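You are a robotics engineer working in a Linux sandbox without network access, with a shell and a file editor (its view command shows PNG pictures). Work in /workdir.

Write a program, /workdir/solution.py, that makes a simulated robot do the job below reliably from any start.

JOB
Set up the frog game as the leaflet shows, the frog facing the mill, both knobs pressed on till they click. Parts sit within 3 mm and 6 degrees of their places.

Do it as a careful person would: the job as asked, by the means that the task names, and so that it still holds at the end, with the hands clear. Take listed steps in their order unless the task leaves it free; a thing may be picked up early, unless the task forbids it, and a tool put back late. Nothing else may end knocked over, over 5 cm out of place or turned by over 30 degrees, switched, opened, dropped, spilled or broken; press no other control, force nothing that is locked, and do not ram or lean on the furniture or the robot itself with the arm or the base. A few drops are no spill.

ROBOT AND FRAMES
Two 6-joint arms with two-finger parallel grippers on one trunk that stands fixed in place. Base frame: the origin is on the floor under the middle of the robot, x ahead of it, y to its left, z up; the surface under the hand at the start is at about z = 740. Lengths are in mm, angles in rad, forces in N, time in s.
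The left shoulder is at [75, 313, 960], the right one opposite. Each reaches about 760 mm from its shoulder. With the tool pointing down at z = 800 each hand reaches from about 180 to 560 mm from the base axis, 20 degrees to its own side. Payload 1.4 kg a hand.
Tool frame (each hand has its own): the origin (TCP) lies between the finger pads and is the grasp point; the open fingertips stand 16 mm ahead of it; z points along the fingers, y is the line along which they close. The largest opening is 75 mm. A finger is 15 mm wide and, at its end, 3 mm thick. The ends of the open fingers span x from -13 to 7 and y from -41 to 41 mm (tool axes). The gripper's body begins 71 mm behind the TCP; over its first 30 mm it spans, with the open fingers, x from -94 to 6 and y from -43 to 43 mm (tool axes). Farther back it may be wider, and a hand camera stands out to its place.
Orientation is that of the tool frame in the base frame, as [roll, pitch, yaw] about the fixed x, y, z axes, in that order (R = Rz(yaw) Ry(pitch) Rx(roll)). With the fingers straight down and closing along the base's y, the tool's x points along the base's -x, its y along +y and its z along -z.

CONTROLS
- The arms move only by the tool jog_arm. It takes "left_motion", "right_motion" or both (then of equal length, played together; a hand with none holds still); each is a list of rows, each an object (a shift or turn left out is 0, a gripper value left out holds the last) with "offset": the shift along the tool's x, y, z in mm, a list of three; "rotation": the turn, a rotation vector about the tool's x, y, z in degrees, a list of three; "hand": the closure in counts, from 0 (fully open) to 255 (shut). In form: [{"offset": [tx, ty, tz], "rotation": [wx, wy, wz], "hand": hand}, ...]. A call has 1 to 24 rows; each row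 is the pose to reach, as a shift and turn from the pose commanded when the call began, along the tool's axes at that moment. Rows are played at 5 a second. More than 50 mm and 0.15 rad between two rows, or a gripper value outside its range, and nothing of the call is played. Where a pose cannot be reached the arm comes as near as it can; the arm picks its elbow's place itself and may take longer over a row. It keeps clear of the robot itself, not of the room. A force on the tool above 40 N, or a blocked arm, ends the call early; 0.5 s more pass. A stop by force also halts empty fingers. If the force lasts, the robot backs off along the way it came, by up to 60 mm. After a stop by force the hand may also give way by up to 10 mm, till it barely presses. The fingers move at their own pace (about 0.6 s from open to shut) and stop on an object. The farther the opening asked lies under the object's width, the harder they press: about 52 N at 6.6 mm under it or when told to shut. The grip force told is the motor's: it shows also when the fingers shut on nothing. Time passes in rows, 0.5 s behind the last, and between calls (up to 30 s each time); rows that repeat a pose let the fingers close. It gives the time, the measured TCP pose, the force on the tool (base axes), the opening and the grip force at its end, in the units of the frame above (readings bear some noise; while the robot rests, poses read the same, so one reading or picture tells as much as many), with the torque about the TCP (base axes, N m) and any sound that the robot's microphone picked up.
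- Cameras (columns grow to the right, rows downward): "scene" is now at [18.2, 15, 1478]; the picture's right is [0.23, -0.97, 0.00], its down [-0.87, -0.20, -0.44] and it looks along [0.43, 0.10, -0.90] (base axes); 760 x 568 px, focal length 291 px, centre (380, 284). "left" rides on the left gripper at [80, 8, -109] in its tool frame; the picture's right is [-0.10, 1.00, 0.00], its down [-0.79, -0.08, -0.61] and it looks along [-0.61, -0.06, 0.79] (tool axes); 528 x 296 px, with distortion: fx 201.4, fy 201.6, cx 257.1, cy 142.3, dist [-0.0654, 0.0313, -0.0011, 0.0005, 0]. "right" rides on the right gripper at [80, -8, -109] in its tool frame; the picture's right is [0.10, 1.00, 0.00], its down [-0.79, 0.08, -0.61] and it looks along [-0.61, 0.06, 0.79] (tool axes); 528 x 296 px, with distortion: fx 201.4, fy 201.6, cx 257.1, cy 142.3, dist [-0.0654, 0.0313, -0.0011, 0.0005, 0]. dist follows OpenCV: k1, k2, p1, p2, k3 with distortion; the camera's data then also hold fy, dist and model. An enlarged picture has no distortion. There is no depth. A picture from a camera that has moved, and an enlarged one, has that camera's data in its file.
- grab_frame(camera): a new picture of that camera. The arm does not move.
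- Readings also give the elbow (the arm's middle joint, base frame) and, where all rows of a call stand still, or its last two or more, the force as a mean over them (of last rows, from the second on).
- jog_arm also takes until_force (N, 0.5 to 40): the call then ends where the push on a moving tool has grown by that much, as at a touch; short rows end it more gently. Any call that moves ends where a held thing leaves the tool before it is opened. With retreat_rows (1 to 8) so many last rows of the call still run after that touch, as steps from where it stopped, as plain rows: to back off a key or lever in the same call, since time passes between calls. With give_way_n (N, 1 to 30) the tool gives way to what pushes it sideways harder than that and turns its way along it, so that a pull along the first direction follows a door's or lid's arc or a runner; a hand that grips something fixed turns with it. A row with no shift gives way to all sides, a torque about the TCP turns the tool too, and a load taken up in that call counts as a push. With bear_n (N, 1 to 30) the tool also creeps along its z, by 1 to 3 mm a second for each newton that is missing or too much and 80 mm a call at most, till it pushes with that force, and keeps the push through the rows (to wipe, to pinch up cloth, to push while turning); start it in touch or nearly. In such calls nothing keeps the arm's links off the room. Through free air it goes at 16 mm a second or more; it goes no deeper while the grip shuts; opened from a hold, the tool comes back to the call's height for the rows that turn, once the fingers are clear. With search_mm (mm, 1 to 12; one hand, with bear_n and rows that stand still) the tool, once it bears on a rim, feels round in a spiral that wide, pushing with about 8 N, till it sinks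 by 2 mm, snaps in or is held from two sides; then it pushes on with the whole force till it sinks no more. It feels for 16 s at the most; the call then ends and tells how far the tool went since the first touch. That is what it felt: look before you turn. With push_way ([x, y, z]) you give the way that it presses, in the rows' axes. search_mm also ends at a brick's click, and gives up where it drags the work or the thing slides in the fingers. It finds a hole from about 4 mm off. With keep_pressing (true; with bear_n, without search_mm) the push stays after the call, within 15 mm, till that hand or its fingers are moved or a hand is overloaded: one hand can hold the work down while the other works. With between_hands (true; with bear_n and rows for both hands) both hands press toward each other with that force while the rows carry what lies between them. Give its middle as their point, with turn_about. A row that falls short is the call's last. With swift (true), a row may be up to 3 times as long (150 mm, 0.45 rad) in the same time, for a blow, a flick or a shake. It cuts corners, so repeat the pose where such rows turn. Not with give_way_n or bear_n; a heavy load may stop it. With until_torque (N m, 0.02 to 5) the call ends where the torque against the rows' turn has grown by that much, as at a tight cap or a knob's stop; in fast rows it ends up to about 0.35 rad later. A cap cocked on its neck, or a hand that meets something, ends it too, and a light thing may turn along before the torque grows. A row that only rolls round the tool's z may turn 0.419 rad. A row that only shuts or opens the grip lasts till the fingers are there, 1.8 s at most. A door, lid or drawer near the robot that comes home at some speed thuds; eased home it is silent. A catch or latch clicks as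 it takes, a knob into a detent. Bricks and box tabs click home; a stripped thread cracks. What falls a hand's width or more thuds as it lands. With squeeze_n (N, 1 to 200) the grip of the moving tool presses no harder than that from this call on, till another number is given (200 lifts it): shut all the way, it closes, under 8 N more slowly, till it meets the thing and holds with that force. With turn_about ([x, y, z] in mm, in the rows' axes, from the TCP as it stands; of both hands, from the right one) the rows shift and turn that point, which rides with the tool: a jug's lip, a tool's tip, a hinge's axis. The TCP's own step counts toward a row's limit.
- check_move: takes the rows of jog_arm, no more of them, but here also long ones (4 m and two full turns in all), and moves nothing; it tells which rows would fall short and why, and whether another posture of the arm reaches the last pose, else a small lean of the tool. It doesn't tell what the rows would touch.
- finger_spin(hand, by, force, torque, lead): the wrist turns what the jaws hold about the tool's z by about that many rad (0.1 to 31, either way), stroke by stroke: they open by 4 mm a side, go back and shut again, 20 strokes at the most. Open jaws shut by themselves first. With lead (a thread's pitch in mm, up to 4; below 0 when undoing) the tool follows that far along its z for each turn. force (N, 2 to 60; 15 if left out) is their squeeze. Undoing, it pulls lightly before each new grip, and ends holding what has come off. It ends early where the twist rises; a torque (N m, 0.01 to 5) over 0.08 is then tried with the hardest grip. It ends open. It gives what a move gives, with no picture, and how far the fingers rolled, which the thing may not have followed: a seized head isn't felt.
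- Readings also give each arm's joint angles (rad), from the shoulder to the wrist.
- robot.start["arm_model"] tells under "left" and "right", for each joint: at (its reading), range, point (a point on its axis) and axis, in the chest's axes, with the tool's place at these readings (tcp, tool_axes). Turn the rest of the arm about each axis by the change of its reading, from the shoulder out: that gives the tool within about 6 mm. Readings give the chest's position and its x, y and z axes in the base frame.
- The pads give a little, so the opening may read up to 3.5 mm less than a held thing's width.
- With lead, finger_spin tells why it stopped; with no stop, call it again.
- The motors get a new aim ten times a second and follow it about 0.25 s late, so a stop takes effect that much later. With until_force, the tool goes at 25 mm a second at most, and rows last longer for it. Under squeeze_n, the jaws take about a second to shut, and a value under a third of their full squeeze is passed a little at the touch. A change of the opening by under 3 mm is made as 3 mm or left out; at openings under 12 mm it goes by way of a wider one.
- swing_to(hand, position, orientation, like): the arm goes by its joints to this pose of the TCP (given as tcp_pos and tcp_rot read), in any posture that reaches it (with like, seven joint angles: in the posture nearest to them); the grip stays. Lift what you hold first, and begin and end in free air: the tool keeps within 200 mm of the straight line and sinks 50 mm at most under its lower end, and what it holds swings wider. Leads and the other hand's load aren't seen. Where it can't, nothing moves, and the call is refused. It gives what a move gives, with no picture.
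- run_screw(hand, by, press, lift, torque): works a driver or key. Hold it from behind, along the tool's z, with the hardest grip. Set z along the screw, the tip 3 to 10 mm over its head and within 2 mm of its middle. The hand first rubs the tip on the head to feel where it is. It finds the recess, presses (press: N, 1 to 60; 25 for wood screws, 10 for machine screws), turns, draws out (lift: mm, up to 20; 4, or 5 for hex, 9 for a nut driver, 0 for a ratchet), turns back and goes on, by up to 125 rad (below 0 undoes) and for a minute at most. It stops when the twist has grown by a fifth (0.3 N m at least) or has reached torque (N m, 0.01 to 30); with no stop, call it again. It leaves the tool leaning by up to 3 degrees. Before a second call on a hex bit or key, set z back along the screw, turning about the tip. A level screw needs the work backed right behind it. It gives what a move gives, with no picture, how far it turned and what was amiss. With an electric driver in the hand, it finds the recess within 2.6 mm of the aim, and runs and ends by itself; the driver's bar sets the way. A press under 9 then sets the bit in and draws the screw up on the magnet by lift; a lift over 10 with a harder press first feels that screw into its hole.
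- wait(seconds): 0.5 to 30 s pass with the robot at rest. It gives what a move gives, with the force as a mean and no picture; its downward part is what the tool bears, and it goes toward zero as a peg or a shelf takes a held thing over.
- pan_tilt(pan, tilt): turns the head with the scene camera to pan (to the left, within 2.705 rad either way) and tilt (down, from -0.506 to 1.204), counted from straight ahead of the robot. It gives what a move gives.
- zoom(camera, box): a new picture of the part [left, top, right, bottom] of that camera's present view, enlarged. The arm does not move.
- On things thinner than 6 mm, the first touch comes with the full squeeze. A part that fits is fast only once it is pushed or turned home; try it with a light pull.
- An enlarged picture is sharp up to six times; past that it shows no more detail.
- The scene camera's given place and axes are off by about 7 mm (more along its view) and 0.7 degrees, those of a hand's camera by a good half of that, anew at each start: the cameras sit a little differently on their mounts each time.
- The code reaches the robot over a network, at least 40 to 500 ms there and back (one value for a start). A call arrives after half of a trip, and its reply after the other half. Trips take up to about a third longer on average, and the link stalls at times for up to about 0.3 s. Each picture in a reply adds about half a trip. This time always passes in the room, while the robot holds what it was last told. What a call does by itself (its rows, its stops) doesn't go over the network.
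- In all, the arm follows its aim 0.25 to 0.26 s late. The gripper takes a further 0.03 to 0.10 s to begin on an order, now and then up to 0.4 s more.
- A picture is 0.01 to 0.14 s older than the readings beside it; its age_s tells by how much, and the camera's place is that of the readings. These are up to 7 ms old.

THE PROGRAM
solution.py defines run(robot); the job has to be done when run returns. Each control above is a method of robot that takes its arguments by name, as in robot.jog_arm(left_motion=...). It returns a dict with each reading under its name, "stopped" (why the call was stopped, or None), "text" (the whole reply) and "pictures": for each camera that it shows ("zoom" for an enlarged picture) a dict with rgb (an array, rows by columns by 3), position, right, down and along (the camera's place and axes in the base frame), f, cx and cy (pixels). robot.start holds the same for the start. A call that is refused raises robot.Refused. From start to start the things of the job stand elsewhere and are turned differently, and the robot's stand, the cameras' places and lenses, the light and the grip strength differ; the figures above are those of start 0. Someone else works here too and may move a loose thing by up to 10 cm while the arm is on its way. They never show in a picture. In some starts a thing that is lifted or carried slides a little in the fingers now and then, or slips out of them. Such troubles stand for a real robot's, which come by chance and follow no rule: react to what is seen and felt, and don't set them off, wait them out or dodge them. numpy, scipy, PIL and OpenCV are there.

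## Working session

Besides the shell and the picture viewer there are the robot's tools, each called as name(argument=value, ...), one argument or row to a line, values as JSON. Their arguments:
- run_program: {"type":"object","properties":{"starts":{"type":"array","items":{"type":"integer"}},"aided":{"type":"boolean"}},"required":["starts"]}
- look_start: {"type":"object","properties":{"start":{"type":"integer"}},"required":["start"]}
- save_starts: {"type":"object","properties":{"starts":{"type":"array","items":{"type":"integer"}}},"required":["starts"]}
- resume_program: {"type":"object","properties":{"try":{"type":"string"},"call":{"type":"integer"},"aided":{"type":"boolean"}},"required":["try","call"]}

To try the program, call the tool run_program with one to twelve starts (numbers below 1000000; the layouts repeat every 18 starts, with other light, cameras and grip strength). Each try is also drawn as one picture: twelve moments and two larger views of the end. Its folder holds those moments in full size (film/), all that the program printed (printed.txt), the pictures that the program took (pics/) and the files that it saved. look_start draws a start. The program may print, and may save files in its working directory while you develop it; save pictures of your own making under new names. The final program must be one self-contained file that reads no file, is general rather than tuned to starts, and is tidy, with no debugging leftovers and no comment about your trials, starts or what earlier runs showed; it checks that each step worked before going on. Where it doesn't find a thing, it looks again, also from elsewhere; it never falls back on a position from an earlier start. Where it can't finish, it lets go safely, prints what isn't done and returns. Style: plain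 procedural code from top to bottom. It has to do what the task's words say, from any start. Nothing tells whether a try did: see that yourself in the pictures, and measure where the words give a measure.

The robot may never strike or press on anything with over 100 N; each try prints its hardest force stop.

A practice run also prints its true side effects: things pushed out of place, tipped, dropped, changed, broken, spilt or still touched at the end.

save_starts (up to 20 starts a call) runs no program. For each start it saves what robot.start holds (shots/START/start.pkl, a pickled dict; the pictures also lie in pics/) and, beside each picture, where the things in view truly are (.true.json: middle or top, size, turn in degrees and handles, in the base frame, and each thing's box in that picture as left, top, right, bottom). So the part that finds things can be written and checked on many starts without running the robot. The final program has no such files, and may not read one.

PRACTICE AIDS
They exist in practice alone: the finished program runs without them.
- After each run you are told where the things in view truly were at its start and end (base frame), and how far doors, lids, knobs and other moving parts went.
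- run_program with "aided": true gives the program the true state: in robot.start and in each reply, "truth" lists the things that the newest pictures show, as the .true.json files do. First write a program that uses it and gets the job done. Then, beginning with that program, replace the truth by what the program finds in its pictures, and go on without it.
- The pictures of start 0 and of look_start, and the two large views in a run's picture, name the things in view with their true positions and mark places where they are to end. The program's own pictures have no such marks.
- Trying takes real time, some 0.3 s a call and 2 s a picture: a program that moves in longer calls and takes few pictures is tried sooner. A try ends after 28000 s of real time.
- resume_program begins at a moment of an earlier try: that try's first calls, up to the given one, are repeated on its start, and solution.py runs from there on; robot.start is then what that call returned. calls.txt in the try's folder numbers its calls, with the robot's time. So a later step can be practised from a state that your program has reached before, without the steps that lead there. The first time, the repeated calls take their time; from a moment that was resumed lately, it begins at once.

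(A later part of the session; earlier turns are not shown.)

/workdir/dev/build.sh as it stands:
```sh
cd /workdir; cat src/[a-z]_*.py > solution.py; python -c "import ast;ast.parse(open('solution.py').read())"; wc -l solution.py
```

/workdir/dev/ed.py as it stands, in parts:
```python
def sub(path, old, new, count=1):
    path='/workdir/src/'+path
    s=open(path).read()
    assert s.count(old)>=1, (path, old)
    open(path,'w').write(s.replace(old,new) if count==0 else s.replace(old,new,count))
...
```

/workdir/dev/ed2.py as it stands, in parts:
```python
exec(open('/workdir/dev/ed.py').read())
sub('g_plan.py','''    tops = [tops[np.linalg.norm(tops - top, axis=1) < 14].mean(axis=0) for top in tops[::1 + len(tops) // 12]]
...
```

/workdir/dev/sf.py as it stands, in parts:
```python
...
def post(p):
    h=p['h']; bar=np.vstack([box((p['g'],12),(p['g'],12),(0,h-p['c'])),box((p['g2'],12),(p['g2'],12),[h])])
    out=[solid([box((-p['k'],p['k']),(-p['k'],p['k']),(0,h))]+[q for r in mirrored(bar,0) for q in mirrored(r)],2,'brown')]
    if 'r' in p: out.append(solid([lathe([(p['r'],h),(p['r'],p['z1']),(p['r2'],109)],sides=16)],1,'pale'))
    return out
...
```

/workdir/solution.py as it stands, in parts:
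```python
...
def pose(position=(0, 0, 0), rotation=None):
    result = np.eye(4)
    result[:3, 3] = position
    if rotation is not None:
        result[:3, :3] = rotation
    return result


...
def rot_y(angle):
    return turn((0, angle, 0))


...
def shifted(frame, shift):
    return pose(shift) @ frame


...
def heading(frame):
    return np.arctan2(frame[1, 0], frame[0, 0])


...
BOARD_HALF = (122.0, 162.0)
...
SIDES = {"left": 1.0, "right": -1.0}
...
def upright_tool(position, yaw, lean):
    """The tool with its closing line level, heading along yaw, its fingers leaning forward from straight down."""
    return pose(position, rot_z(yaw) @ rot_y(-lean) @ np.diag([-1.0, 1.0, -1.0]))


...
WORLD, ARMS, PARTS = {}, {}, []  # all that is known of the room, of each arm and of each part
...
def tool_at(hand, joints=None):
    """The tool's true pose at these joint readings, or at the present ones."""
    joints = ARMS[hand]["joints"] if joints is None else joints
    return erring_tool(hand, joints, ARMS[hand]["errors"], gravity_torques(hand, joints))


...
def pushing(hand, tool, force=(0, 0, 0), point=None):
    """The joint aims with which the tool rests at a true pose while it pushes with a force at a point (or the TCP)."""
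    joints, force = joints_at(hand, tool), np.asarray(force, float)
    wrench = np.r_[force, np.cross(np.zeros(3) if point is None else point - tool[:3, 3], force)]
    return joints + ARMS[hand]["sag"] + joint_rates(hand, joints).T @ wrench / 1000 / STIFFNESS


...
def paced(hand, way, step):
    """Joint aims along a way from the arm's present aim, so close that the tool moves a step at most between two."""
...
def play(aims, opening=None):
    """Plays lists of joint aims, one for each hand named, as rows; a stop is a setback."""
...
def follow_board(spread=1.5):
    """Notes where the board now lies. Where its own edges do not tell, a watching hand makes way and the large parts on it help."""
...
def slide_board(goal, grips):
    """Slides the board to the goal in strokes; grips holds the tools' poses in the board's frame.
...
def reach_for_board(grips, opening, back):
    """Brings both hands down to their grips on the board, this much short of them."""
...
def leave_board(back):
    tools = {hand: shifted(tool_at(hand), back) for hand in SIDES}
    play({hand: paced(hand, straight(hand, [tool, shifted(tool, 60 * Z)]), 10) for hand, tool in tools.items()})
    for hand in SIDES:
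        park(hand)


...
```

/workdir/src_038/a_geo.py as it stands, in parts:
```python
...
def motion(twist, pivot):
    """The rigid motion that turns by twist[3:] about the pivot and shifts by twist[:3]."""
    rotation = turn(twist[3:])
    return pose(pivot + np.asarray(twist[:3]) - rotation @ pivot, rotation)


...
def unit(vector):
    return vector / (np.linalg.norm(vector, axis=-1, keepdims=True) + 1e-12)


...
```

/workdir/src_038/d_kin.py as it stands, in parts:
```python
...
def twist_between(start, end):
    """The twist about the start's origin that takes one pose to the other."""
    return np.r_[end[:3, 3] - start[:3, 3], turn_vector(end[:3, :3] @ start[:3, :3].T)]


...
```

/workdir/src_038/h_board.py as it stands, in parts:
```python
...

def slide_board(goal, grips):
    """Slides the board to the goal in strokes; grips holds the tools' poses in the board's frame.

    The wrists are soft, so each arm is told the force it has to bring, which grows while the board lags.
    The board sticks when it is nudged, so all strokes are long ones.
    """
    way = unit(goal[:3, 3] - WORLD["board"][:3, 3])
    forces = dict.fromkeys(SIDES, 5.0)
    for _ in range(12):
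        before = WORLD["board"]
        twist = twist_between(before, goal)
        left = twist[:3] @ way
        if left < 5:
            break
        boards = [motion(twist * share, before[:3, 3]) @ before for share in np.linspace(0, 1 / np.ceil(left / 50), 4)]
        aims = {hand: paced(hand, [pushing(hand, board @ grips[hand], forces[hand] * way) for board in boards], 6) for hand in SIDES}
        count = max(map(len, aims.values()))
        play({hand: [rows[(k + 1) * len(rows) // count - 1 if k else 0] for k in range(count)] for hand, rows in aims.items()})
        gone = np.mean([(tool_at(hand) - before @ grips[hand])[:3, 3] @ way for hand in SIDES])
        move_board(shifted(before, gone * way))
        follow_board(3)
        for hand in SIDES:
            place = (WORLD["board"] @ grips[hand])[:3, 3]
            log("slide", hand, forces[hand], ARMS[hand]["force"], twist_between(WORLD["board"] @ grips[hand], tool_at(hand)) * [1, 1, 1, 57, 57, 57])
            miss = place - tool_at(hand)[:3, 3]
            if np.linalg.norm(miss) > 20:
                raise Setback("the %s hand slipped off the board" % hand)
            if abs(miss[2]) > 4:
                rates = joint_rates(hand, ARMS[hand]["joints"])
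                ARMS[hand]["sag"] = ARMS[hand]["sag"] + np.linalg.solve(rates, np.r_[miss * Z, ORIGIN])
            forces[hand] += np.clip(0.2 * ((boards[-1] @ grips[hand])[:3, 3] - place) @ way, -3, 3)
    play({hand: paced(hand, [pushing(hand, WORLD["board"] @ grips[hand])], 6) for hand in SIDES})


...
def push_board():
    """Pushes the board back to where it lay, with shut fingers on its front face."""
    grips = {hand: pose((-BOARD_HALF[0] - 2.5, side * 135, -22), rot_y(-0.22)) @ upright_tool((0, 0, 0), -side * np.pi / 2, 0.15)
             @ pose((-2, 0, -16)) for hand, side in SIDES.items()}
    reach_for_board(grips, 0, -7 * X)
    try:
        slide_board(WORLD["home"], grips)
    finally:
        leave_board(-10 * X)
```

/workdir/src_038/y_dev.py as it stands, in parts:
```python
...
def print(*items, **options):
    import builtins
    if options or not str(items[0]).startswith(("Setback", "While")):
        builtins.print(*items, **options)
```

```bash
cd /workdir && for r in 033_start72 033_start75 033_start78; do echo $r; awk '/STEP push/{f=1} f' runs/$r/log.txt | grep "slide\|follow" | sed 's/  */ /g; s/\[ /[/g; s/ \]/]/g' | cut -c1-130; done
```

```text
033_start72
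810 follow board [376.6 -3.6 774.] 0.38 0.89
823 follow board [421.8 -2.9 774.] 0.61 0.89
823 slide left 5.00 [-7.2 0. -0.8] [1.7 -1. 2.5 -0.5 -0.9 0.6]
823 slide right 5.00 [-7.9 0.1 0.2] [1.9 2.4 1. 0.4 -0.8 -0.8]
825 follow board [462.9 -2.7 774.] 0.65 0.85
825 slide left 4.64 [-9.2 1.8 2.8] [2. 0. 1.2 -0.2 -0.3 0.5]
825 slide right 4.46 [-7.8 -1.4 1.8] [2.3 1.3 0.9 0.4 -0.1 -0.6]
827 follow board [504.6 -2.6 774.] 0.57 0.77
827 slide left 4.92 [-8.9 1.2 0.4] [2.1 0.3 1.8 -0.4 -0.2 0.5]
827 slide right 4.66 [-7.6 -0.6 0.] [2.2 0.8 0.9 0.2 -0.1 -0.6]
829 follow board [548.8 -2.6 774.] 0.28 0.68
829 slide left 5.15 [-7.2 1.2 -0.5] [1.9 -0.5 2.8 -0.2 -0.5 1.]
829 slide right 4.90 [-9. -2. 1.6] [2. 0.5 1.4 0.2 -0.7 -0.3]
834 follow board [548.8 -2.6 774.] 0.35 0.96
033_start75
945 follow board [374.3 -7.4 774.] -0.08 0.89
956 follow board [418.1 -7.4 774.] 0.02 0.85
956 slide left 5.00 [-8. 1.3 1.] [2.2 -1.1 3.2 -0.1 -1. 0.4]
956 slide right 5.00 [-7.1 -0.4 0.8] [1.8 0.5 2.2 0. -0.8 -0.8]
958 follow board [459. -7.6 774.] 0.20 0.80
958 slide left 4.84 [-6.6 0.7 -0.2] [2.7 -0.9 3.4 -0.1 -0.5 0.4]
958 slide right 4.79 [-7.3 -1.2 0.2] [2. 0.2 1.4 -0. -0.5 -0.8]
960 follow board [502.7 -8. 774.] 0.21 0.75
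960 slide left 5.26 [-6.5 0.3 0.5] [2.7 -1.1 5.1 0. -1. 0.2]
960 slide right 5.07 [-7.7 -1.7 1.6] [2.1 0.1 2.3 -0.2 -0.6 -0.3]
962 follow board [544.7 -8.5 774.] -0.01 0.67
962 slide left 5.23 [-8.2 0.7 0.2] [3.2 -0.5 -1.1 0.1 -0.5 0.7]
962 slide right 5.00 [-9.9 -0.9 0.4] [2.1 -0.3 2. 0. -0.4 -0.6]
967 follow board [544.7 -8.5 774.] -0.09 0.94
033_start78
782 follow board [377.3 -9.4 774.] -0.02 0.88
790 follow board [417.4 -9.1 774.] -0.01 0.88
790 slide left 5.00 [-7.6 0. 2.6] [2.6 -1.2 1. -0.5 -0.2 0.8]
790 slide right 5.00 [-8. -0.3 -0.7] [1.6 -0.1 1.3 0.3 0.1 -0.7]
792 follow board [462.3 -9.4 774.] 0.05 0.78
792 slide left 5.34 [-6.3 0.8 0.6] [2.3 -1.5 2.5 -0.2 -1.2 0.7]
792 slide right 5.29 [-6.7 -0.8 -0.2] [1.1 -0.1 1.8 0.2 -0.9 -0.8]
794 follow board [501.4 -9.4 774.] -0.18 0.74
794 slide left 4.87 [-6.6 1.8 -0.3] [2.6 -0.9 0.7 -0.4 -0.1 0.6]
794 slide right 4.70 [-8.7 -0.5 0.3] [1.3 -0.3 1.3 0.4 0.5 -0.5]
796 follow board [544.6 -9.3 774.] -0.12 0.67
796 slide left 5.18 [-7. 1.1 -0.6] [2.6 -1.4 2.1 -0.4 -0.7 0.9]
796 slide right 5.10 [-8.4 -1.2 1.] [1.1 0.2 2.1 0.1 -0.3 -0.9]
801 follow board [544.6 -9.2 774.] -0.12 0.96
```

```bash
cd /workdir; for s in 72 75 78; do grep -h "STEP push" runs/033_start$s/log.txt; ls runs/033_start$s | grep state | sed 's/state_//; s/.pkl//' | sort -n | tail -2 | tr '\n' ' '; echo; done; python - <<'E'
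import glob,re
import numpy as np
for run in ('028','030','033'):
    for f in sorted(glob.glob('/workdir/runs/%s_*/log.txt'%run)):
        L=[l for l in open(f)]
        fb=[(i,[float(x) for x in re.findall(r'-?\d+\.?\d*',l.split('follow board')[1])]) for i,l in enumerate(L) if 'follow board' in l]
        k=max(i for i,l in enumerate(L) if 'STEP push' in l)
        h=np.array(fb[0][1]); post=[np.array(v) for i,v in fb if i>k]
        print(f[14:25],' | '.join('%6.1f %4.1f %5.2f'%tuple((v-h)[[0,1,3]]) for v in post[:-1]))
E
```

```text
803 STEP push 1
801 833 
938 STEP push 1
936 966 
775 STEP push 1
773 800 
028_start36 -175.7  3.0  0.34 | -142.3  2.4  0.07 |  -93.0  1.8  0.18 |  -46.2  1.7  0.19 |   -1.0  1.3  0.23
028_start37 -172.8  1.2 -0.12 | -139.8  0.1 -0.53 |  -92.0 -0.1 -0.33 |  -46.7 -0.2  0.00 |   -2.0 -0.1 -0.01
028_start38 -163.0 -0.8 -0.27 | -137.2 -1.4 -0.87 |  -89.1 -0.9 -1.03 |  -42.8 -1.1 -0.44 |   -1.0 -0.9 -0.37
028_start39 -186.1  1.5  0.06 | -153.7  0.8 -0.39 | -111.0  0.9 -0.26 |  -75.0  0.8  0.04 |  -35.6  0.7 -0.15 |   -0.7  0.6 -0.06 |   -6.0 -2.7  3.71 |   -6.3 -2.7  3.69 |   -1.9 -3.1  3.55
028_start40 -167.3  1.6  0.02 | -137.6  1.9 -0.15 |  -88.8  1.5 -0.13 |  -44.9  0.9 -0.24 |    1.0  0.6 -0.10
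028_start41 -182.2  2.0  0.38 | -148.1  2.5  0.58 |  -96.7  3.0  0.57 |  -48.9  2.1  0.48 |   -0.4  1.3 -0.01
028_start42 -159.2  0.0  0.06 | -134.7  0.3  0.12 |  -85.0  0.5  0.13 |  -43.2  0.9  0.32 |    0.5  0.8 -0.21
028_start43 -183.7  0.1  0.19 | -151.1  0.9  0.32 | -109.0  1.0  0.43 |  -72.7  0.9  0.07 |  -37.4  0.8  0.00 |   -2.1  0.6  0.15
028_start44 -179.5 -0.3 -0.09 | -151.2  1.1  0.67 | -109.4  1.4  0.84 |  -74.8  1.3  0.59 |  -35.8  1.2  0.55 |   -1.3  1.1  0.13
028_start45 -181.6 -1.0 -0.36 | -147.9 -2.4 -0.51 | -103.5 -2.7 -0.43 |  -61.8 -2.8 -0.37 |  -34.3 -3.0 -0.14 |    3.3 -2.1  0.10
028_start46 -170.8  0.4  0.13 | -142.9  0.5  0.55 |  -89.5  0.7  0.45 |  -45.6  0.8  0.12 |   -2.0  0.4  0.05
028_start47 -177.3  0.2  0.03 | -145.8  0.2  0.05 |  -96.6  0.3 -0.14 |  -45.7  0.2 -0.45 |   -1.6  0.0 -0.17 |   -1.6  0.0 -0.17
030_start60 -169.0  0.1 -0.01 | -142.3  0.2  0.04 |  -89.3 -0.3 -0.43 |  -45.7 -0.3 -0.43 |    0.8  0.0  0.03
030_start61 -178.6 -2.1 -0.06 | -151.7 -2.0 -0.01 | -107.6 -0.5 -0.02 |  -78.4 -0.2  0.11 |  -34.3  1.1  0.04 |   -2.2  1.4  0.45
030_start62 -177.2 -1.8 -0.40 | -145.1 -2.1 -0.70 |  -94.2 -1.2 -0.22 |  -47.4 -0.9  0.18 |    0.5 -0.6 -0.12
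030_start63 -180.3 -2.1 -0.33 | -148.1 -2.3 -0.53 |  -94.1 -1.7  0.00 |  -54.8 -1.4 -0.24 |  -20.4 -0.3  0.05 |   -4.7  0.0  0.29
030_start64 -155.7 -1.0 -0.27 | -128.6 -1.1 -0.61 |  -82.4 -0.6 -0.57 |  -43.0 -0.6 -0.14 |   -0.5 -0.3  0.18
030_start65 -176.4 -0.8 -0.08 | -142.4 -1.2 -0.29 |  -95.4 -0.8 -0.17 |  -45.1 -0.6 -0.12 |    0.3 -0.6  0.01
030_start66 -175.0 -1.3 -0.25 | -144.1 -1.3 -0.53 |  -95.5 -1.4 -0.45 |  -45.3 -0.6 -0.20 |   -2.4 -0.2  0.03 |   -2.7 -0.2  0.10
030_start67 -176.5 -1.0 -0.31 | -145.8 -2.7 -1.09 |  -92.0 -2.3 -0.16 |  -47.3 -2.0  0.10 |   -2.0 -1.7 -0.35
030_start68 -163.4 -2.1 -0.17 | -133.0 -2.0 -0.16 |  -88.9 -1.8 -0.23 |  -44.7 -1.7 -0.43 |    0.8 -0.9 -0.40
030_start69 -172.7  0.5 -0.16 | -140.2  1.0  0.07 |  -91.7  0.2 -0.20 |  -46.9 -0.7 -0.29 |    0.8 -0.3  0.07
030_start70 -176.6 -2.7 -0.37 | -141.7 -2.9 -0.75 |  -93.7 -3.5 -0.86 |  -46.5 -2.7 -0.77 |   -0.9 -1.2 -0.13
030_start71 -172.7 -0.9 -0.12 | -143.5 -1.2 -0.51 |  -91.9 -0.9  0.15 |  -46.8 -0.5  0.16 |    0.0 -0.3 -0.29
033_start72 -172.0 -1.3 -0.13 | -126.8 -0.6  0.10 |  -85.7 -0.4  0.14 |  -44.0 -0.3  0.06 |    0.2 -0.3 -0.23
033_start73 -187.0  1.3  0.19 | -137.6  0.9  0.07 |  -96.8  0.4 -0.11 |  -44.4  0.6  0.03 |   -0.9  0.4  0.22
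033_start74 -172.1 -0.3 -0.30 | -128.4 -0.8 -0.99 |  -85.9 -1.2 -0.73 |  -44.1 -1.1 -0.58 |    2.7 -0.3  0.16
033_start75 -171.5  2.1 -0.21 | -127.7  2.1 -0.11 |  -86.8  1.9  0.07 |  -43.1  1.5  0.08 |   -1.1  1.0 -0.14
033_start76 -180.8  0.3 -0.30 | -131.7 -0.6 -0.36 |  -90.9 -0.8 -0.30 |  -45.5 -0.9 -0.43 |   -2.5 -0.8 -0.28
033_start77 -165.8 -0.5 -0.10 | -122.7 -0.2  0.18 |  -83.9 -0.4  0.12 |  -40.5 -0.2  0.00 |   -1.4 -0.1 -0.01
033_start78 -166.8  0.3  0.21 | -126.7  0.6  0.22 |  -81.8  0.3  0.28 |  -42.7  0.3  0.05 |    0.5  0.4  0.11
033_start79 -164.3 -3.0 -0.69 | -121.2 -2.7 -0.81 |  -82.2 -2.2 -0.40 |  -42.7 -1.7 -0.19 |    2.0 -1.0 -0.07
033_start80 -181.9 -0.6 -0.20 | -136.6 -0.6 -0.17 |  -90.8 -0.3  0.45 |  -46.8 -0.6  0.36 |   -0.1 -0.5 -0.36
033_start81 -184.2 -0.7 -0.29 | -136.7 -1.0 -0.48 |  -92.2 -0.7  0.04 |  -45.0 -0.7 -0.20 |   -1.2 -0.3 -0.16
033_start82 -176.4 -0.9 -0.19 | -131.8 -1.6 -0.49 |  -88.6 -1.5 -0.37 |  -45.3 -1.6 -0.26 |    2.3 -1.4 -0.05
033_start83 -180.6 -0.4 -0.34 | -136.4 -1.3 -0.57 |  -91.9 -1.7 -0.36 |  -43.9 -1.7 -0.33 |    0.1 -1.9 -0.12
```

```bash
cd /workdir && cat > dev/exp2.py <<'E'


# ---- dev only: how the board takes nudges
def set_up_game():
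    grips = {hand: pose((-BOARD_HALF[0] - 2.5, side * 135, -22), rot_y(-0.22)) @ upright_tool((0, 0, 0), -side * np.pi / 2, 0.15)
             @ pose((-2, 0, -16)) for hand, side in SIDES.items()}
    follow_board()
    reach_for_board(grips, 0, -7 * X)
    slide_board(shifted(WORLD["home"], -75 * X), grips)

    def note(tag):
        b0 = WORLD["board"]
        follow_board(2)
        d = (WORLD["board"] - b0)[:2, 3]
        log("EXP", tag, "moved", d, "turn", np.degrees(heading(WORLD["board"]) - heading(b0)),
            [(round(float((tool_at(h) - WORLD["board"] @ grips[h])[0, 3]), 1), round(float(ARMS[h]["force"][0]), 1)) for h in SIDES])

    def both(steps, pace=6):
        aims = {hand: paced(hand, [pushing(hand, shifted(base @ grips[hand], d * X), f * X) for d, f in steps], pace) for hand in SIDES}
        count = max(map(len, aims.values()))
        play({hand: [rows[(k + 1) * len(rows) // count - 1 if k else 0] for k in range(count)] for hand, rows in aims.items()})

    note("rest")
    base = WORLD["board"]
    for d in np.arange(-6, 13, 1.0):
        both([(d, 5)])
        note("A %.0f" % d)
    for d in (2, 2, 2, 4, 4, 1, 1):
        base = WORLD["board"]
        both([(-4, 0)])
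        both([(d, 5)])
        note("B %.0f" % d)
    base = WORLD["board"]
    both([(0, 0)])
    for d in np.arange(-4, 14, 1.0):
        aims = {hand: [pushing(hand, shifted(base @ grips[hand], e * X), f * X) for e, f in ((d, 2.5), (d, 5), (d, 5), (0, 1))] for hand in SIDES}
        play(aims)
        note("C %.0f" % d)
    base = WORLD["board"]
    both([(0, 0)])
    for d in np.arange(-4, 12, 1.0):
        aims = {hand: [pushing(hand, shifted(base @ grips[hand], d * X), f * X) for f in (3, 5, 3.5, 5, 3.5, 5)] for hand in SIDES}
        play(aims)
        note("D %.0f" % d)
    leave_board(-10 * X)
E
t=$(awk '$1==773{print $2}' runs/033_start78/calls.txt); echo "$t /workdir/runs/033_start78/state_773.pkl 0" > dev/resume.txt; cat dev/resume.txt; sh dev/build.sh; cat dev/exp2.py >> solution.py
```

```text
1015.9 /workdir/runs/033_start78/state_773.pkl 0
2799 solution.py
```

resume_program(
  try="033_start78",
  call=773,
)

```text
start 78: the program ran to its end; ended at 1190 s after 153 calls; force stops 0; side effects: none; picture: runs/039_start78/film.png
truly, at the start (base frame, mm): tall post middle [550.0, 440.0, 794.0], turned -119.0 degrees; short post middle [542.0, 391.0, 769.0], turned -110.0 degrees; tall post middle [483.0, 351.0, 794.0], turned -60.0 degrees; short post middle [482.0, 413.0, 769.0], turned -84.0 degrees; back panel middle [540.0, 310.0, 792.0], turned 0.0 degrees; side panel middle [540.0, 260.0, 784.0], turned 0.0 degrees; side panel middle [540.0, 210.0, 784.0], turned 0.0 degrees; cast frog middle [697.0, -275.0, 773.0], turned -82.0 degrees; mill frame middle [495.0, -282.0, 763.0], turned -118.0 degrees; paddle wheel middle [330.0, -224.0, 753.0], turned -105.0 degrees; bridge middle [689.0, -408.0, 767.0], turned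 -83.0 degrees; bridge middle [499.0, -398.0, 767.0], turned -79.0 degrees; post knob middle [573.0, -324.0, 754.0], turned -109.0 degrees; post knob middle [311.0, -369.0, 754.0], turned -50.0 degrees
truly, at the end (base frame, mm): tall post middle [588.0, 128.0, 812.0], turned -180.0 degrees; short post middle [384.0, 127.0, 787.0], turned 180.0 degrees; tall post middle [589.0, -157.0, 812.0], turned -90.0 degrees; short post middle [385.0, -157.0, 787.0], turned -179.0 degrees; back panel middle [589.0, -16.0, 821.0], turned -90.0 degrees; side panel middle [486.0, 127.0, 813.0], turned 0.0 degrees; side panel middle [487.0, -157.0, 813.0], turned 0.0 degrees; cast frog middle [526.0, -15.0, 798.0], turned -90.0 degrees; mill frame middle [429.0, -15.0, 788.0], turned -90.0 degrees; paddle wheel middle [428.0, -16.0, 799.0], turned -90.0 degrees; bridge middle [447.0, -101.0, 792.0], turned -90.0 degrees; bridge middle [447.0, 70.0, 792.0], turned 91.0 degrees; post knob middle [588.0, 128.0, 871.0], turned -54.0 degrees; post knob middle [589.0, -157.0, 871.0], turned 19.0 degrees
```

```bash
cd /workdir; grep "EXP\|slide\|CRASH\|Traceback\|END" runs/039_start78/log.txt | sed 's/  */ /g; s/\[ /[/g; s/ \]/]/g' | cut -c1-110; cat runs/039_start78/printed.txt | tail -5; sed -n 1,30p src/y_dev.py
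```

```text
790 slide left 5.00 [-6.4 1.1 2.3] [2.3 -1.3 1. -0.4 -0.4 0.4]
790 slide right 5.00 [-6.9 -0.5 -0.2] [1.1 0.1 0.9 0. -0.6 -0.9]
792 slide left 5.08 [-7. 0.8 0.3] [2. -1.2 1.3 -0.3 -0.7 0.7]
792 slide right 4.81 [-7.8 -0.9 -0.5] [1. -0.7 0.5 0.1 -0.2 -0.7]
794 EXP rest moved [-0. -0.] turn -0.01 ((-1.00 0.60) (-0.90 1.20))
796 EXP A -6 moved [-0. 0.] turn -0.00 ((2.20 -1.30) (1.10 -3.30))
798 EXP A -5 moved [0. -0.] turn -0.00 ((2.00 -3.20) (0.80 -2.40))
800 EXP A -4 moved [-0. 0.] turn 0.01 ((2.00 -7.10) (0.90 -6.50))
802 EXP A -3 moved [0.1 0.] turn -0.00 ((2.10 -6.50) (1.00 -6.10))
804 EXP A -2 moved [0.1 -0.] turn -0.00 ((2.10 -7.30) (0.90 -7.00))
806 EXP A -1 moved [0.1 0.1] turn -0.01 ((2.20 -7.30) (0.90 -7.60))
808 EXP A 0 moved [-0. -0.] turn -0.01 ((2.40 -8.10) (1.20 -8.30))
810 EXP A 1 moved [-0. -0.] turn 0.00 ((2.60 -8.20) (1.40 -9.10))
812 EXP A 2 moved [0. -0.] turn 0.03 ((2.80 -8.50) (1.60 -8.10))
814 EXP A 3 moved [0. 0.] turn -0.02 ((2.80 -8.00) (1.70 -9.80))
816 EXP A 4 moved [0. -0.] turn 0.01 ((3.20 -8.40) (1.90 -8.90))
818 EXP A 5 moved [0. 0.] turn -0.01 ((3.20 -8.50) (2.00 -8.50))
820 EXP A 6 moved [0. -0.] turn 0.00 ((3.30 -7.80) (2.00 -8.50))
822 EXP A 7 moved [-0.1 -0.] turn 0.00 ((3.40 -9.20) (2.40 -9.00))
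824 EXP A 8 moved [0.3 0.] turn -0.01 ((3.50 -9.90) (2.70 -7.70))
826 EXP A 9 moved [0.1 -0.] turn 0.00 ((3.80 -9.60) (2.80 -9.20))
828 EXP A 10 moved [0. -0.] turn 0.00 ((3.90 -9.60) (3.00 -10.80))
830 EXP A 11 moved [0.1 -0.1] turn 0.03 ((4.10 -10.30) (2.70 -9.60))
832 EXP A 12 moved [0.1 0.1] turn -0.01 ((4.10 -9.70) (2.90 -11.30))
835 EXP B 2 moved [0.1 0.] turn 0.00 ((2.80 -9.70) (1.40 -8.60))
838 EXP B 2 moved [0. 0.] turn 0.00 ((2.70 -8.80) (1.70 -8.40))
841 EXP B 2 moved [0. -0.] turn 0.01 ((2.80 -9.80) (1.50 -7.80))
844 EXP B 4 moved [0.1 -0.] turn -0.02 ((3.10 -8.70) (2.00 -8.20))
847 EXP B 4 moved [-0.1 -0.] turn 0.01 ((3.20 -4.20) (1.80 -8.20))
850 EXP B 1 moved [0.1 0.] turn -0.01 ((2.70 -8.20) (1.60 -7.10))
853 EXP B 1 moved [0.1 0.] turn 0.01 ((2.60 -5.70) (1.60 -7.80))
856 EXP C -4 moved [0. -0.] turn -0.02 ((0.80 -1.80) (-0.10 -0.90))
858 EXP C -3 moved [-0. -0.] turn 0.01 ((1.00 0.20) (-0.30 -2.30))
860 EXP C -2 moved [0. 0.] turn 0.01 ((1.20 -1.10) (-0.70 -1.80))
862 EXP C -1 moved [0. -0.] turn -0.01 ((1.20 0.10) (-0.40 -1.70))
864 EXP C 0 moved [0.1 0.] turn -0.04 ((0.90 0.30) (-0.60 -0.70))
866 EXP C 1 moved [0. -0.] turn 0.02 ((0.70 -0.30) (-0.40 0.60))
868 EXP C 2 moved [-0.1 -0.] turn 0.02 ((0.70 0.10) (-0.50 1.50))
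870 EXP C 3 moved [0.1 0.] turn -0.02 ((1.10 0.40) (-0.20 -1.40))
872 EXP C 4 moved [0. 0.] turn 0.00 ((0.60 1.40) (-0.30 1.10))
874 EXP C 5 moved [0. -0.] turn 0.02 ((0.80 1.80) (-0.10 0.00))
876 EXP C 6 moved [0. -0.] turn -0.02 ((1.00 1.20) (-0.30 0.80))
878 EXP C 7 moved [0.6 0.] turn 0.02 ((1.00 1.20) (-0.20 -0.50))
880 EXP C 8 moved [0.1 -0.] turn 0.01 ((0.90 0.40) (-0.40 0.40))
882 EXP C 9 moved [5.9 0.] turn 0.02 ((-3.80 1.50) (-4.70 1.40))
884 EXP C 10 moved [0.1 -0.] turn 0.02 ((-4.30 0.50) (-4.70 1.50))
886 EXP C 11 moved [1.1 -0.] turn -0.06 ((-5.40 1.90) (-4.70 0.90))
888 EXP C 12 moved [0.7 0.] turn 0.03 ((-5.70 2.50) (-6.70 1.90))
890 EXP C 13 moved [-0. 0.1] turn -0.02 ((-6.50 1.80) (-6.40 1.00))
893 EXP D -4 moved [-0. -0.] turn 0.00 ((2.80 -2.50) (1.30 -4.80))
895 EXP D -3 moved [0.1 -0.] turn 0.00 ((2.70 -5.80) (1.40 -6.20))
897 EXP D -2 moved [0. -0.] turn 0.02 ((2.50 -6.50) (1.00 -4.90))
899 EXP D -1 moved [-0.1 -0.] turn 0.00 ((2.50 -4.20) (1.20 -7.60))
901 EXP D 0 moved [0.1 -0.] turn 0.03 ((2.50 -5.40) (1.10 -7.80))
903 EXP D 1 moved [0.1 0.] turn -0.02 ((2.60 -8.40) (1.60 -7.20))
905 EXP D 2 moved [0.1 -0.] turn 0.01 ((2.70 -4.70) (1.60 -6.80))
907 EXP D 3 moved [0. 0.] turn 0.00 ((3.00 -5.20) (1.70 -9.20))
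909 EXP D 4 moved [0.1 0.] turn -0.00 ((3.10 -6.80) (2.00 -5.60))
911 EXP D 5 moved [0.1 0.] turn -0.01 ((3.30 -4.90) (2.10 -7.50))
913 EXP D 6 moved [0. -0.] turn -0.00 ((3.40 -5.90) (2.20 -4.40))
915 EXP D 7 moved [0.1 0.] turn -0.01 ((3.50 -7.90) (2.50 -8.70))
917 EXP D 8 moved [0.7 0.] turn 0.05 ((3.40 -5.80) (2.20 -8.10))
919 EXP D 9 moved [0.1 -0.] turn -0.00 ((3.70 -6.30) (2.30 -6.00))
921 EXP D 10 moved [0. -0.] turn 0.00 ((3.90 -5.10) (2.60 -9.20))
923 EXP D 11 moved [0.2 0.1] turn -0.03 ((3.80 -5.60) (2.70 -5.90))
926 END () 1190.40

import os, pickle, re, time, traceback
DEV = {"file": None, "t0": time.time(), "calls": 0, "truth": [], "pictures": 0, "time": 0, "records": None}


def log(*items):
    def show(item):
        if isinstance(item, np.ndarray):
            return np.array2string(item, precision=1, suppress_small=True, max_line_width=250)
        if isinstance(item, (list, tuple)):
            return "(" + " ".join(map(show, item)) + ")"
        return "%.2f" % item if isinstance(item, (float, np.floating)) else str(item)
    print("%d" % DEV["calls"], *map(show, items), file=DEV["file"], flush=True)


def keep_picture(name, view, bodies, others):
    if DEV["file"] is None:
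        return
    im = np.ascontiguousarray((np.clip(view["rgb"], 0, 1) ** 0.8 * 255).astype(np.uint8)[..., ::-1])
    for k in range(len(bodies)):
        points = seen_edges(view, bodies, k, others, 500)[0]
        for u in project(view, points)[0]:
            cv2.circle(im, (int(u[0] * 16), int(u[1] * 16)), 8, (255, 255, 0), -1, cv2.LINE_AA, 4)
    cv2.imwrite("fit_%03d_%s_%s.jpg" % (view.get("call", DEV["calls"]), view["camera"], name.replace(" ", "")), im, [cv2.IMWRITE_JPEG_QUALITY, 85])


def truth_of(part, frame):
    names = {"frog": "cast frog", "mill": "mill frame", "wheel": "paddle wheel", "knob": "post knob"}
    middle = apply(frame, part["kind"]["hull"]["middle"])
    things = [t for t in DEV["truth"] if t["name"] == names.get(part["name"], part["name"])]
```

```bash
cd /workdir && python - <<'E'
exec(open('dev/ed.py').read())
sub('h_board.py','''    way = unit(goal[:3, 3] - WORLD["board"][:3, 3])
    forces = dict.fromkeys(SIDES, 5.0)
    for _ in range(12):
        before = WORLD["board"]
        twist = twist_between(before, goal)
        left = twist[:3] @ way
        if left < 5:
            break
        boards = [motion(twist * share, before[:3, 3]) @ before for share in np.linspace(0, 1 / np.ceil(left / 50), 4)]
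        aims = {hand: paced(hand, [pushing(hand, board @ grips[hand], forces[hand] * way) for board in boards], 6) for hand in SIDES}
''','''    way = np.sign((goal - WORLD["board"])[0, 3]) * X
    forces = dict.fromkeys(SIDES, 5 * way)
    for _ in range(12):
        before = WORLD["board"]
        left = (goal - before)[:3, 3] @ way
        if left < 5:
            break
        twist = twist_between(before, shifted(goal, (left / np.ceil(left / 50) - left) * way))
        boards = [motion(twist * share, before[:3, 3]) @ before for share in np.linspace(0, 1, 4)]
        aims = {hand: paced(hand, [pushing(hand, board @ grips[hand], forces[hand]) for board in boards], 6) for hand in SIDES}
''')
sub('h_board.py','''            forces[hand] += np.clip(0.2 * ((boards[-1] @ grips[hand])[:3, 3] - place) @ way, -3, 3)
''','''            lag = (boards[-1] @ grips[hand])[:3, 3] - place
            forces[hand] = forces[hand] + np.clip(lag * ((0.05, 0.18, 0) + np.abs(lag) * X / 70), -3, 3)
''')
sub('h_board.py','''    The board sticks when it is nudged, so all strokes are long ones.
''','''    The board sticks when it is nudged, so all strokes are long ones, and a small lag along them is mostly chance.
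''')
E
python - <<'E'
import glob,re
import numpy as np
for run in ('033',):
    for f in sorted(glob.glob('/workdir/runs/%s_*/log.txt'%run)):
        L=[l for l in open(f)]
        k=min(i for i,l in enumerate(L) if 'STEP pull' in l); e=min(i for i,l in enumerate(L) if 'STEP' in l and i>k)
        fb=[[float(x) for x in re.findall(r'-?\d+\.?\d*',l.split('follow board')[1])] for l in L[:e] if 'follow board' in l]
        fs=[l.split()[3] for l in L[k:e] if 'slide left' in l]
        h=np.array(fb[0])
        print(f[14:25],' | '.join('%6.1f %4.1f'%tuple((np.array(v)-h)[[0,1]]) for v in fb if abs(v[0]-h[0])>1),fs)
E
sh dev/build.sh
```

```text
033_start72  -36.3 -0.9 |  -77.8 -0.7 | -125.1 -0.9 | -172.0 -1.3 | -172.1 -1.4 ['5.00', '6.58', '7.34', '7.54']
033_start73  -40.0  1.0 |  -84.9  2.0 | -117.8  1.3 | -149.7  0.9 | -187.2  1.3 | -187.1  1.2 ['5.00', '6.13', '6.62', '6.74', '7.17']
033_start74  -38.2 -0.4 |  -79.5 -1.9 | -123.3 -0.8 | -146.3 -0.4 | -172.2 -0.3 | -172.2 -0.4 ['5.00', '6.19', '7.20', '7.93', '8.49']
033_start75  -35.6  1.9 |  -75.9  3.4 | -122.8  3.6 | -170.9  1.9 | -171.5  2.0 ['5.00', '6.11', '6.86', '6.84']
033_start76  -41.7  0.4 |  -83.8  0.6 | -128.0  1.4 | -152.4  2.6 | -180.7  0.4 | -180.8  0.3 ['5.00', '5.78', '6.73', '7.67', '8.01']
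033_start77  -36.0  0.6 |  -76.0  0.7 | -119.4 -0.4 | -165.9 -0.6 | -166.0 -0.6 ['5.00', '6.03', '6.71', '7.25']
033_start78  -35.7  0.7 |  -76.2  0.9 | -118.0  0.7 | -141.5 -0.3 | -167.1  0.3 | -166.9  0.3 ['5.00', '6.17', '6.87', '7.72', '8.18']
033_start79  -37.8 -1.6 |  -77.1 -2.1 | -118.1 -4.2 | -164.3 -3.0 | -164.4 -3.1 ['5.00', '6.01', '6.81', '7.90']
033_start80  -42.9 -1.2 |  -86.7 -1.3 | -133.4 -1.0 | -181.9 -0.6 | -181.9 -0.6 ['5.00', '5.85', '6.56', '6.88']
033_start81  -39.3 -0.4 |  -84.0 -0.1 | -114.0 -0.9 | -148.0 -0.9 | -184.1 -0.9 | -184.2 -0.8 ['5.00', '6.49', '7.31', '8.25', '8.71']
033_start82  -34.9 -0.3 |  -77.7  0.5 | -120.4  0.4 | -145.2  0.2 | -176.5 -1.0 | -176.4 -1.0 ['5.00', '6.74', '7.32', '8.33', '8.64']
033_start83  -37.9 -0.8 |  -80.4 -0.6 | -127.8  0.6 | -152.3  0.2 | -180.5 -0.5 | -180.6 -0.5 ['5.00', '6.58', '7.53', '7.94', '8.28']
2800 solution.py
```

resume_program(
  try="033_start78",
  call=773,
)

```text
start 78: the program ran to its end; ended at 1066 s after 30 calls; force stops 0; side effects: none; picture: runs/040_start78/film.png
truly, at the start (base frame, mm): tall post middle [550.0, 440.0, 794.0], turned -119.0 degrees; short post middle [542.0, 391.0, 769.0], turned -110.0 degrees; tall post middle [483.0, 351.0, 794.0], turned -60.0 degrees; short post middle [482.0, 413.0, 769.0], turned -84.0 degrees; back panel middle [540.0, 310.0, 792.0], turned 0.0 degrees; side panel middle [540.0, 260.0, 784.0], turned 0.0 degrees; side panel middle [540.0, 210.0, 784.0], turned 0.0 degrees; cast frog middle [697.0, -275.0, 773.0], turned -82.0 degrees; mill frame middle [495.0, -282.0, 763.0], turned -118.0 degrees; paddle wheel middle [330.0, -224.0, 753.0], turned -105.0 degrees; bridge middle [689.0, -408.0, 767.0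], turned -83.0 degrees; bridge middle [499.0, -398.0, 767.0], turned -79.0 degrees; post knob middle [573.0, -324.0, 754.0], turned -109.0 degrees; post knob middle [311.0, -369.0, 754.0], turned -50.0 degrees
truly, at the end (base frame, mm): tall post middle [651.0, 128.0, 812.0], turned -180.0 degrees; short post middle [447.0, 128.0, 787.0], turned -180.0 degrees; tall post middle [652.0, -156.0, 812.0], turned -90.0 degrees; short post middle [448.0, -156.0, 787.0], turned -179.0 degrees; back panel middle [652.0, -15.0, 821.0], turned -90.0 degrees; side panel middle [549.0, 128.0, 813.0], turned 0.0 degrees; side panel middle [550.0, -157.0, 813.0], turned 0.0 degrees; cast frog middle [589.0, -14.0, 798.0], turned -90.0 degrees; mill frame middle [492.0, -15.0, 788.0], turned -90.0 degrees; paddle wheel middle [491.0, -15.0, 799.0], turned -91.0 degrees; bridge middle [510.0, -101.0, 792.0], turned -90.0 degrees; bridge middle [510.0, 71.0, 792.0], turned 90.0 degrees; post knob middle [651.0, 128.0, 871.0], turned -54.0 degrees; post knob middle [652.0, -156.0, 871.0], turned 19.0 degrees
```

```bash
cd /workdir && python - <<'E'
exec(open('dev/ed.py').read())
sub('h_board.py','def slide_board(goal, grips):','def slide_board(goal, grips, force):')
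sub('h_board.py','"""Slides the board to the goal in strokes; grips holds the tools\' poses in the board\'s frame.','"""Slides the board to the goal in strokes, each hand beginning with this force; grips holds the tools\' poses in the board\'s frame.')
sub('h_board.py','dict.fromkeys(SIDES, 5 * way)','dict.fromkeys(SIDES, force * way)')
sub('h_board.py','* X), grips)','* X), grips, 6.3)')
sub('h_board.py','slide_board(WORLD["home"], grips)','slide_board(WORLD["home"], grips, 5.0)')
E
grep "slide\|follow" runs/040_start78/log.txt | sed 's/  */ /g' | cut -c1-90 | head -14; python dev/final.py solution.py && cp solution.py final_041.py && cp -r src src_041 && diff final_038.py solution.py
```

```text
774 follow board [377.3 -9.4 774. ] -0.00 0.96
782 follow board [377.3 -9.4 774. ] -0.03 0.87
791 follow board [419.3 -8.8 774. ] 0.11 0.87
791 slide left [5. 0. 0.] [-7. 0.9 2.4] [ 2.1 -1. 1.3 -0.1 -0.4 0.6]
791 slide right [5. 0. 0.] [-6.5 -2.2 0.3] [ 1.1 -0. 1.1 -0.1 -0.6 -0.6]
793 follow board [460.6 -9.1 774. ] -0.15 0.80
793 slide left [ 5. -0. 0.] [-7.2 1.6 -0.5] [ 2.4 -1.1 0.5 -0.3 -0.2 0.9]
793 slide right [ 4.9 -0. 0. ] [-6.6 -0.6 0.8] [ 1.4 -0.5 0.6 -0. -0.3 -0.5]
795 follow board [501.6 -9.4 774. ] -0.00 0.75
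795 slide left [ 5. -0.1 0. ] [-6.5 1.6 0.8] [ 2.3 -0.8 1.3 -0.5 -0.5 0.7]
795 slide right [ 4.9 -0.1 0. ] [-7.6 -1.8 -1. ] [ 1.4 0.1 1.1 -0.3 -0.3 -0.8]
797 follow board [544. -9.4 774. ] -0.16 0.68
797 slide left [ 5.1 -0.1 0. ] [-8.1 2.4 -0.4] [ 2. -1.1 1.8 -0.2 -0.7 0.8]
797 slide right [ 4.9 -0.1 0. ] [-8.1 -0.6 1.7] [ 1.1 -0.4 1. 0.1 -0.4 -0.6]
unused globals: []
lines 2624 longest 136 over 140: 0
1922,1923c1922,1923
< def slide_board(goal, grips):
<     """Slides the board to the goal in strokes; grips holds the tools' poses in the board's frame.
---
> def slide_board(goal, grips, force):
>     """Slides the board to the goal in strokes, each hand beginning with this force; grips holds the tools' poses in the board's frame.
1926c1926
<     The board sticks when it is nudged, so all strokes are long ones.
---
>     The board sticks when it is nudged, so all strokes are long ones, and a small lag along them is mostly chance.
1928,1929c1928,1929
<     way = unit(goal[:3, 3] - WORLD["board"][:3, 3])
<     forces = dict.fromkeys(SIDES, 5.0)
---
>     way = np.sign((goal - WORLD["board"])[0, 3]) * X
>     forces = dict.fromkeys(SIDES, force * way)
1932,1933c1932
<         twist = twist_between(before, goal)
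<         left = twist[:3] @ way
---
>         left = (goal - before)[:3, 3] @ way
1936,1937c1935,1937
<         boards = [motion(twist * share, before[:3, 3]) @ before for share in np.linspace(0, 1 / np.ceil(left / 50), 4)]
<         aims = {hand: paced(hand, [pushing(hand, board @ grips[hand], forces[hand] * way) for board in boards], 6) for hand in SIDES}
---
>         twist = twist_between(before, shifted(goal, (left / np.ceil(left / 50) - left) * way))
>         boards = [motion(twist * share, before[:3, 3]) @ before for share in np.linspace(0, 1, 4)]
>         aims = {hand: paced(hand, [pushing(hand, board @ grips[hand], forces[hand]) for board in boards], 6) for hand in SIDES}
1951c1951,1952
<             forces[hand] += np.clip(0.2 * ((boards[-1] @ grips[hand])[:3, 3] - place) @ way, -3, 3)
---
>             lag = (boards[-1] @ grips[hand])[:3, 3] - place
>             forces[hand] = forces[hand] + np.clip(lag * ((0.05, 0.18, 0) + np.abs(lag) * X / 70), -3, 3)
1987c1988
<         slide_board(shifted(WORLD["home"], (WORK_X - WORLD["home"][0, 3]) * X), grips)
---
>         slide_board(shifted(WORLD["home"], (WORK_X - WORLD["home"][0, 3]) * X), grips, 6.3)
2004c2005
<         slide_board(WORLD["home"], grips)
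---
>         slide_board(WORLD["home"], grips, 5.0)
```

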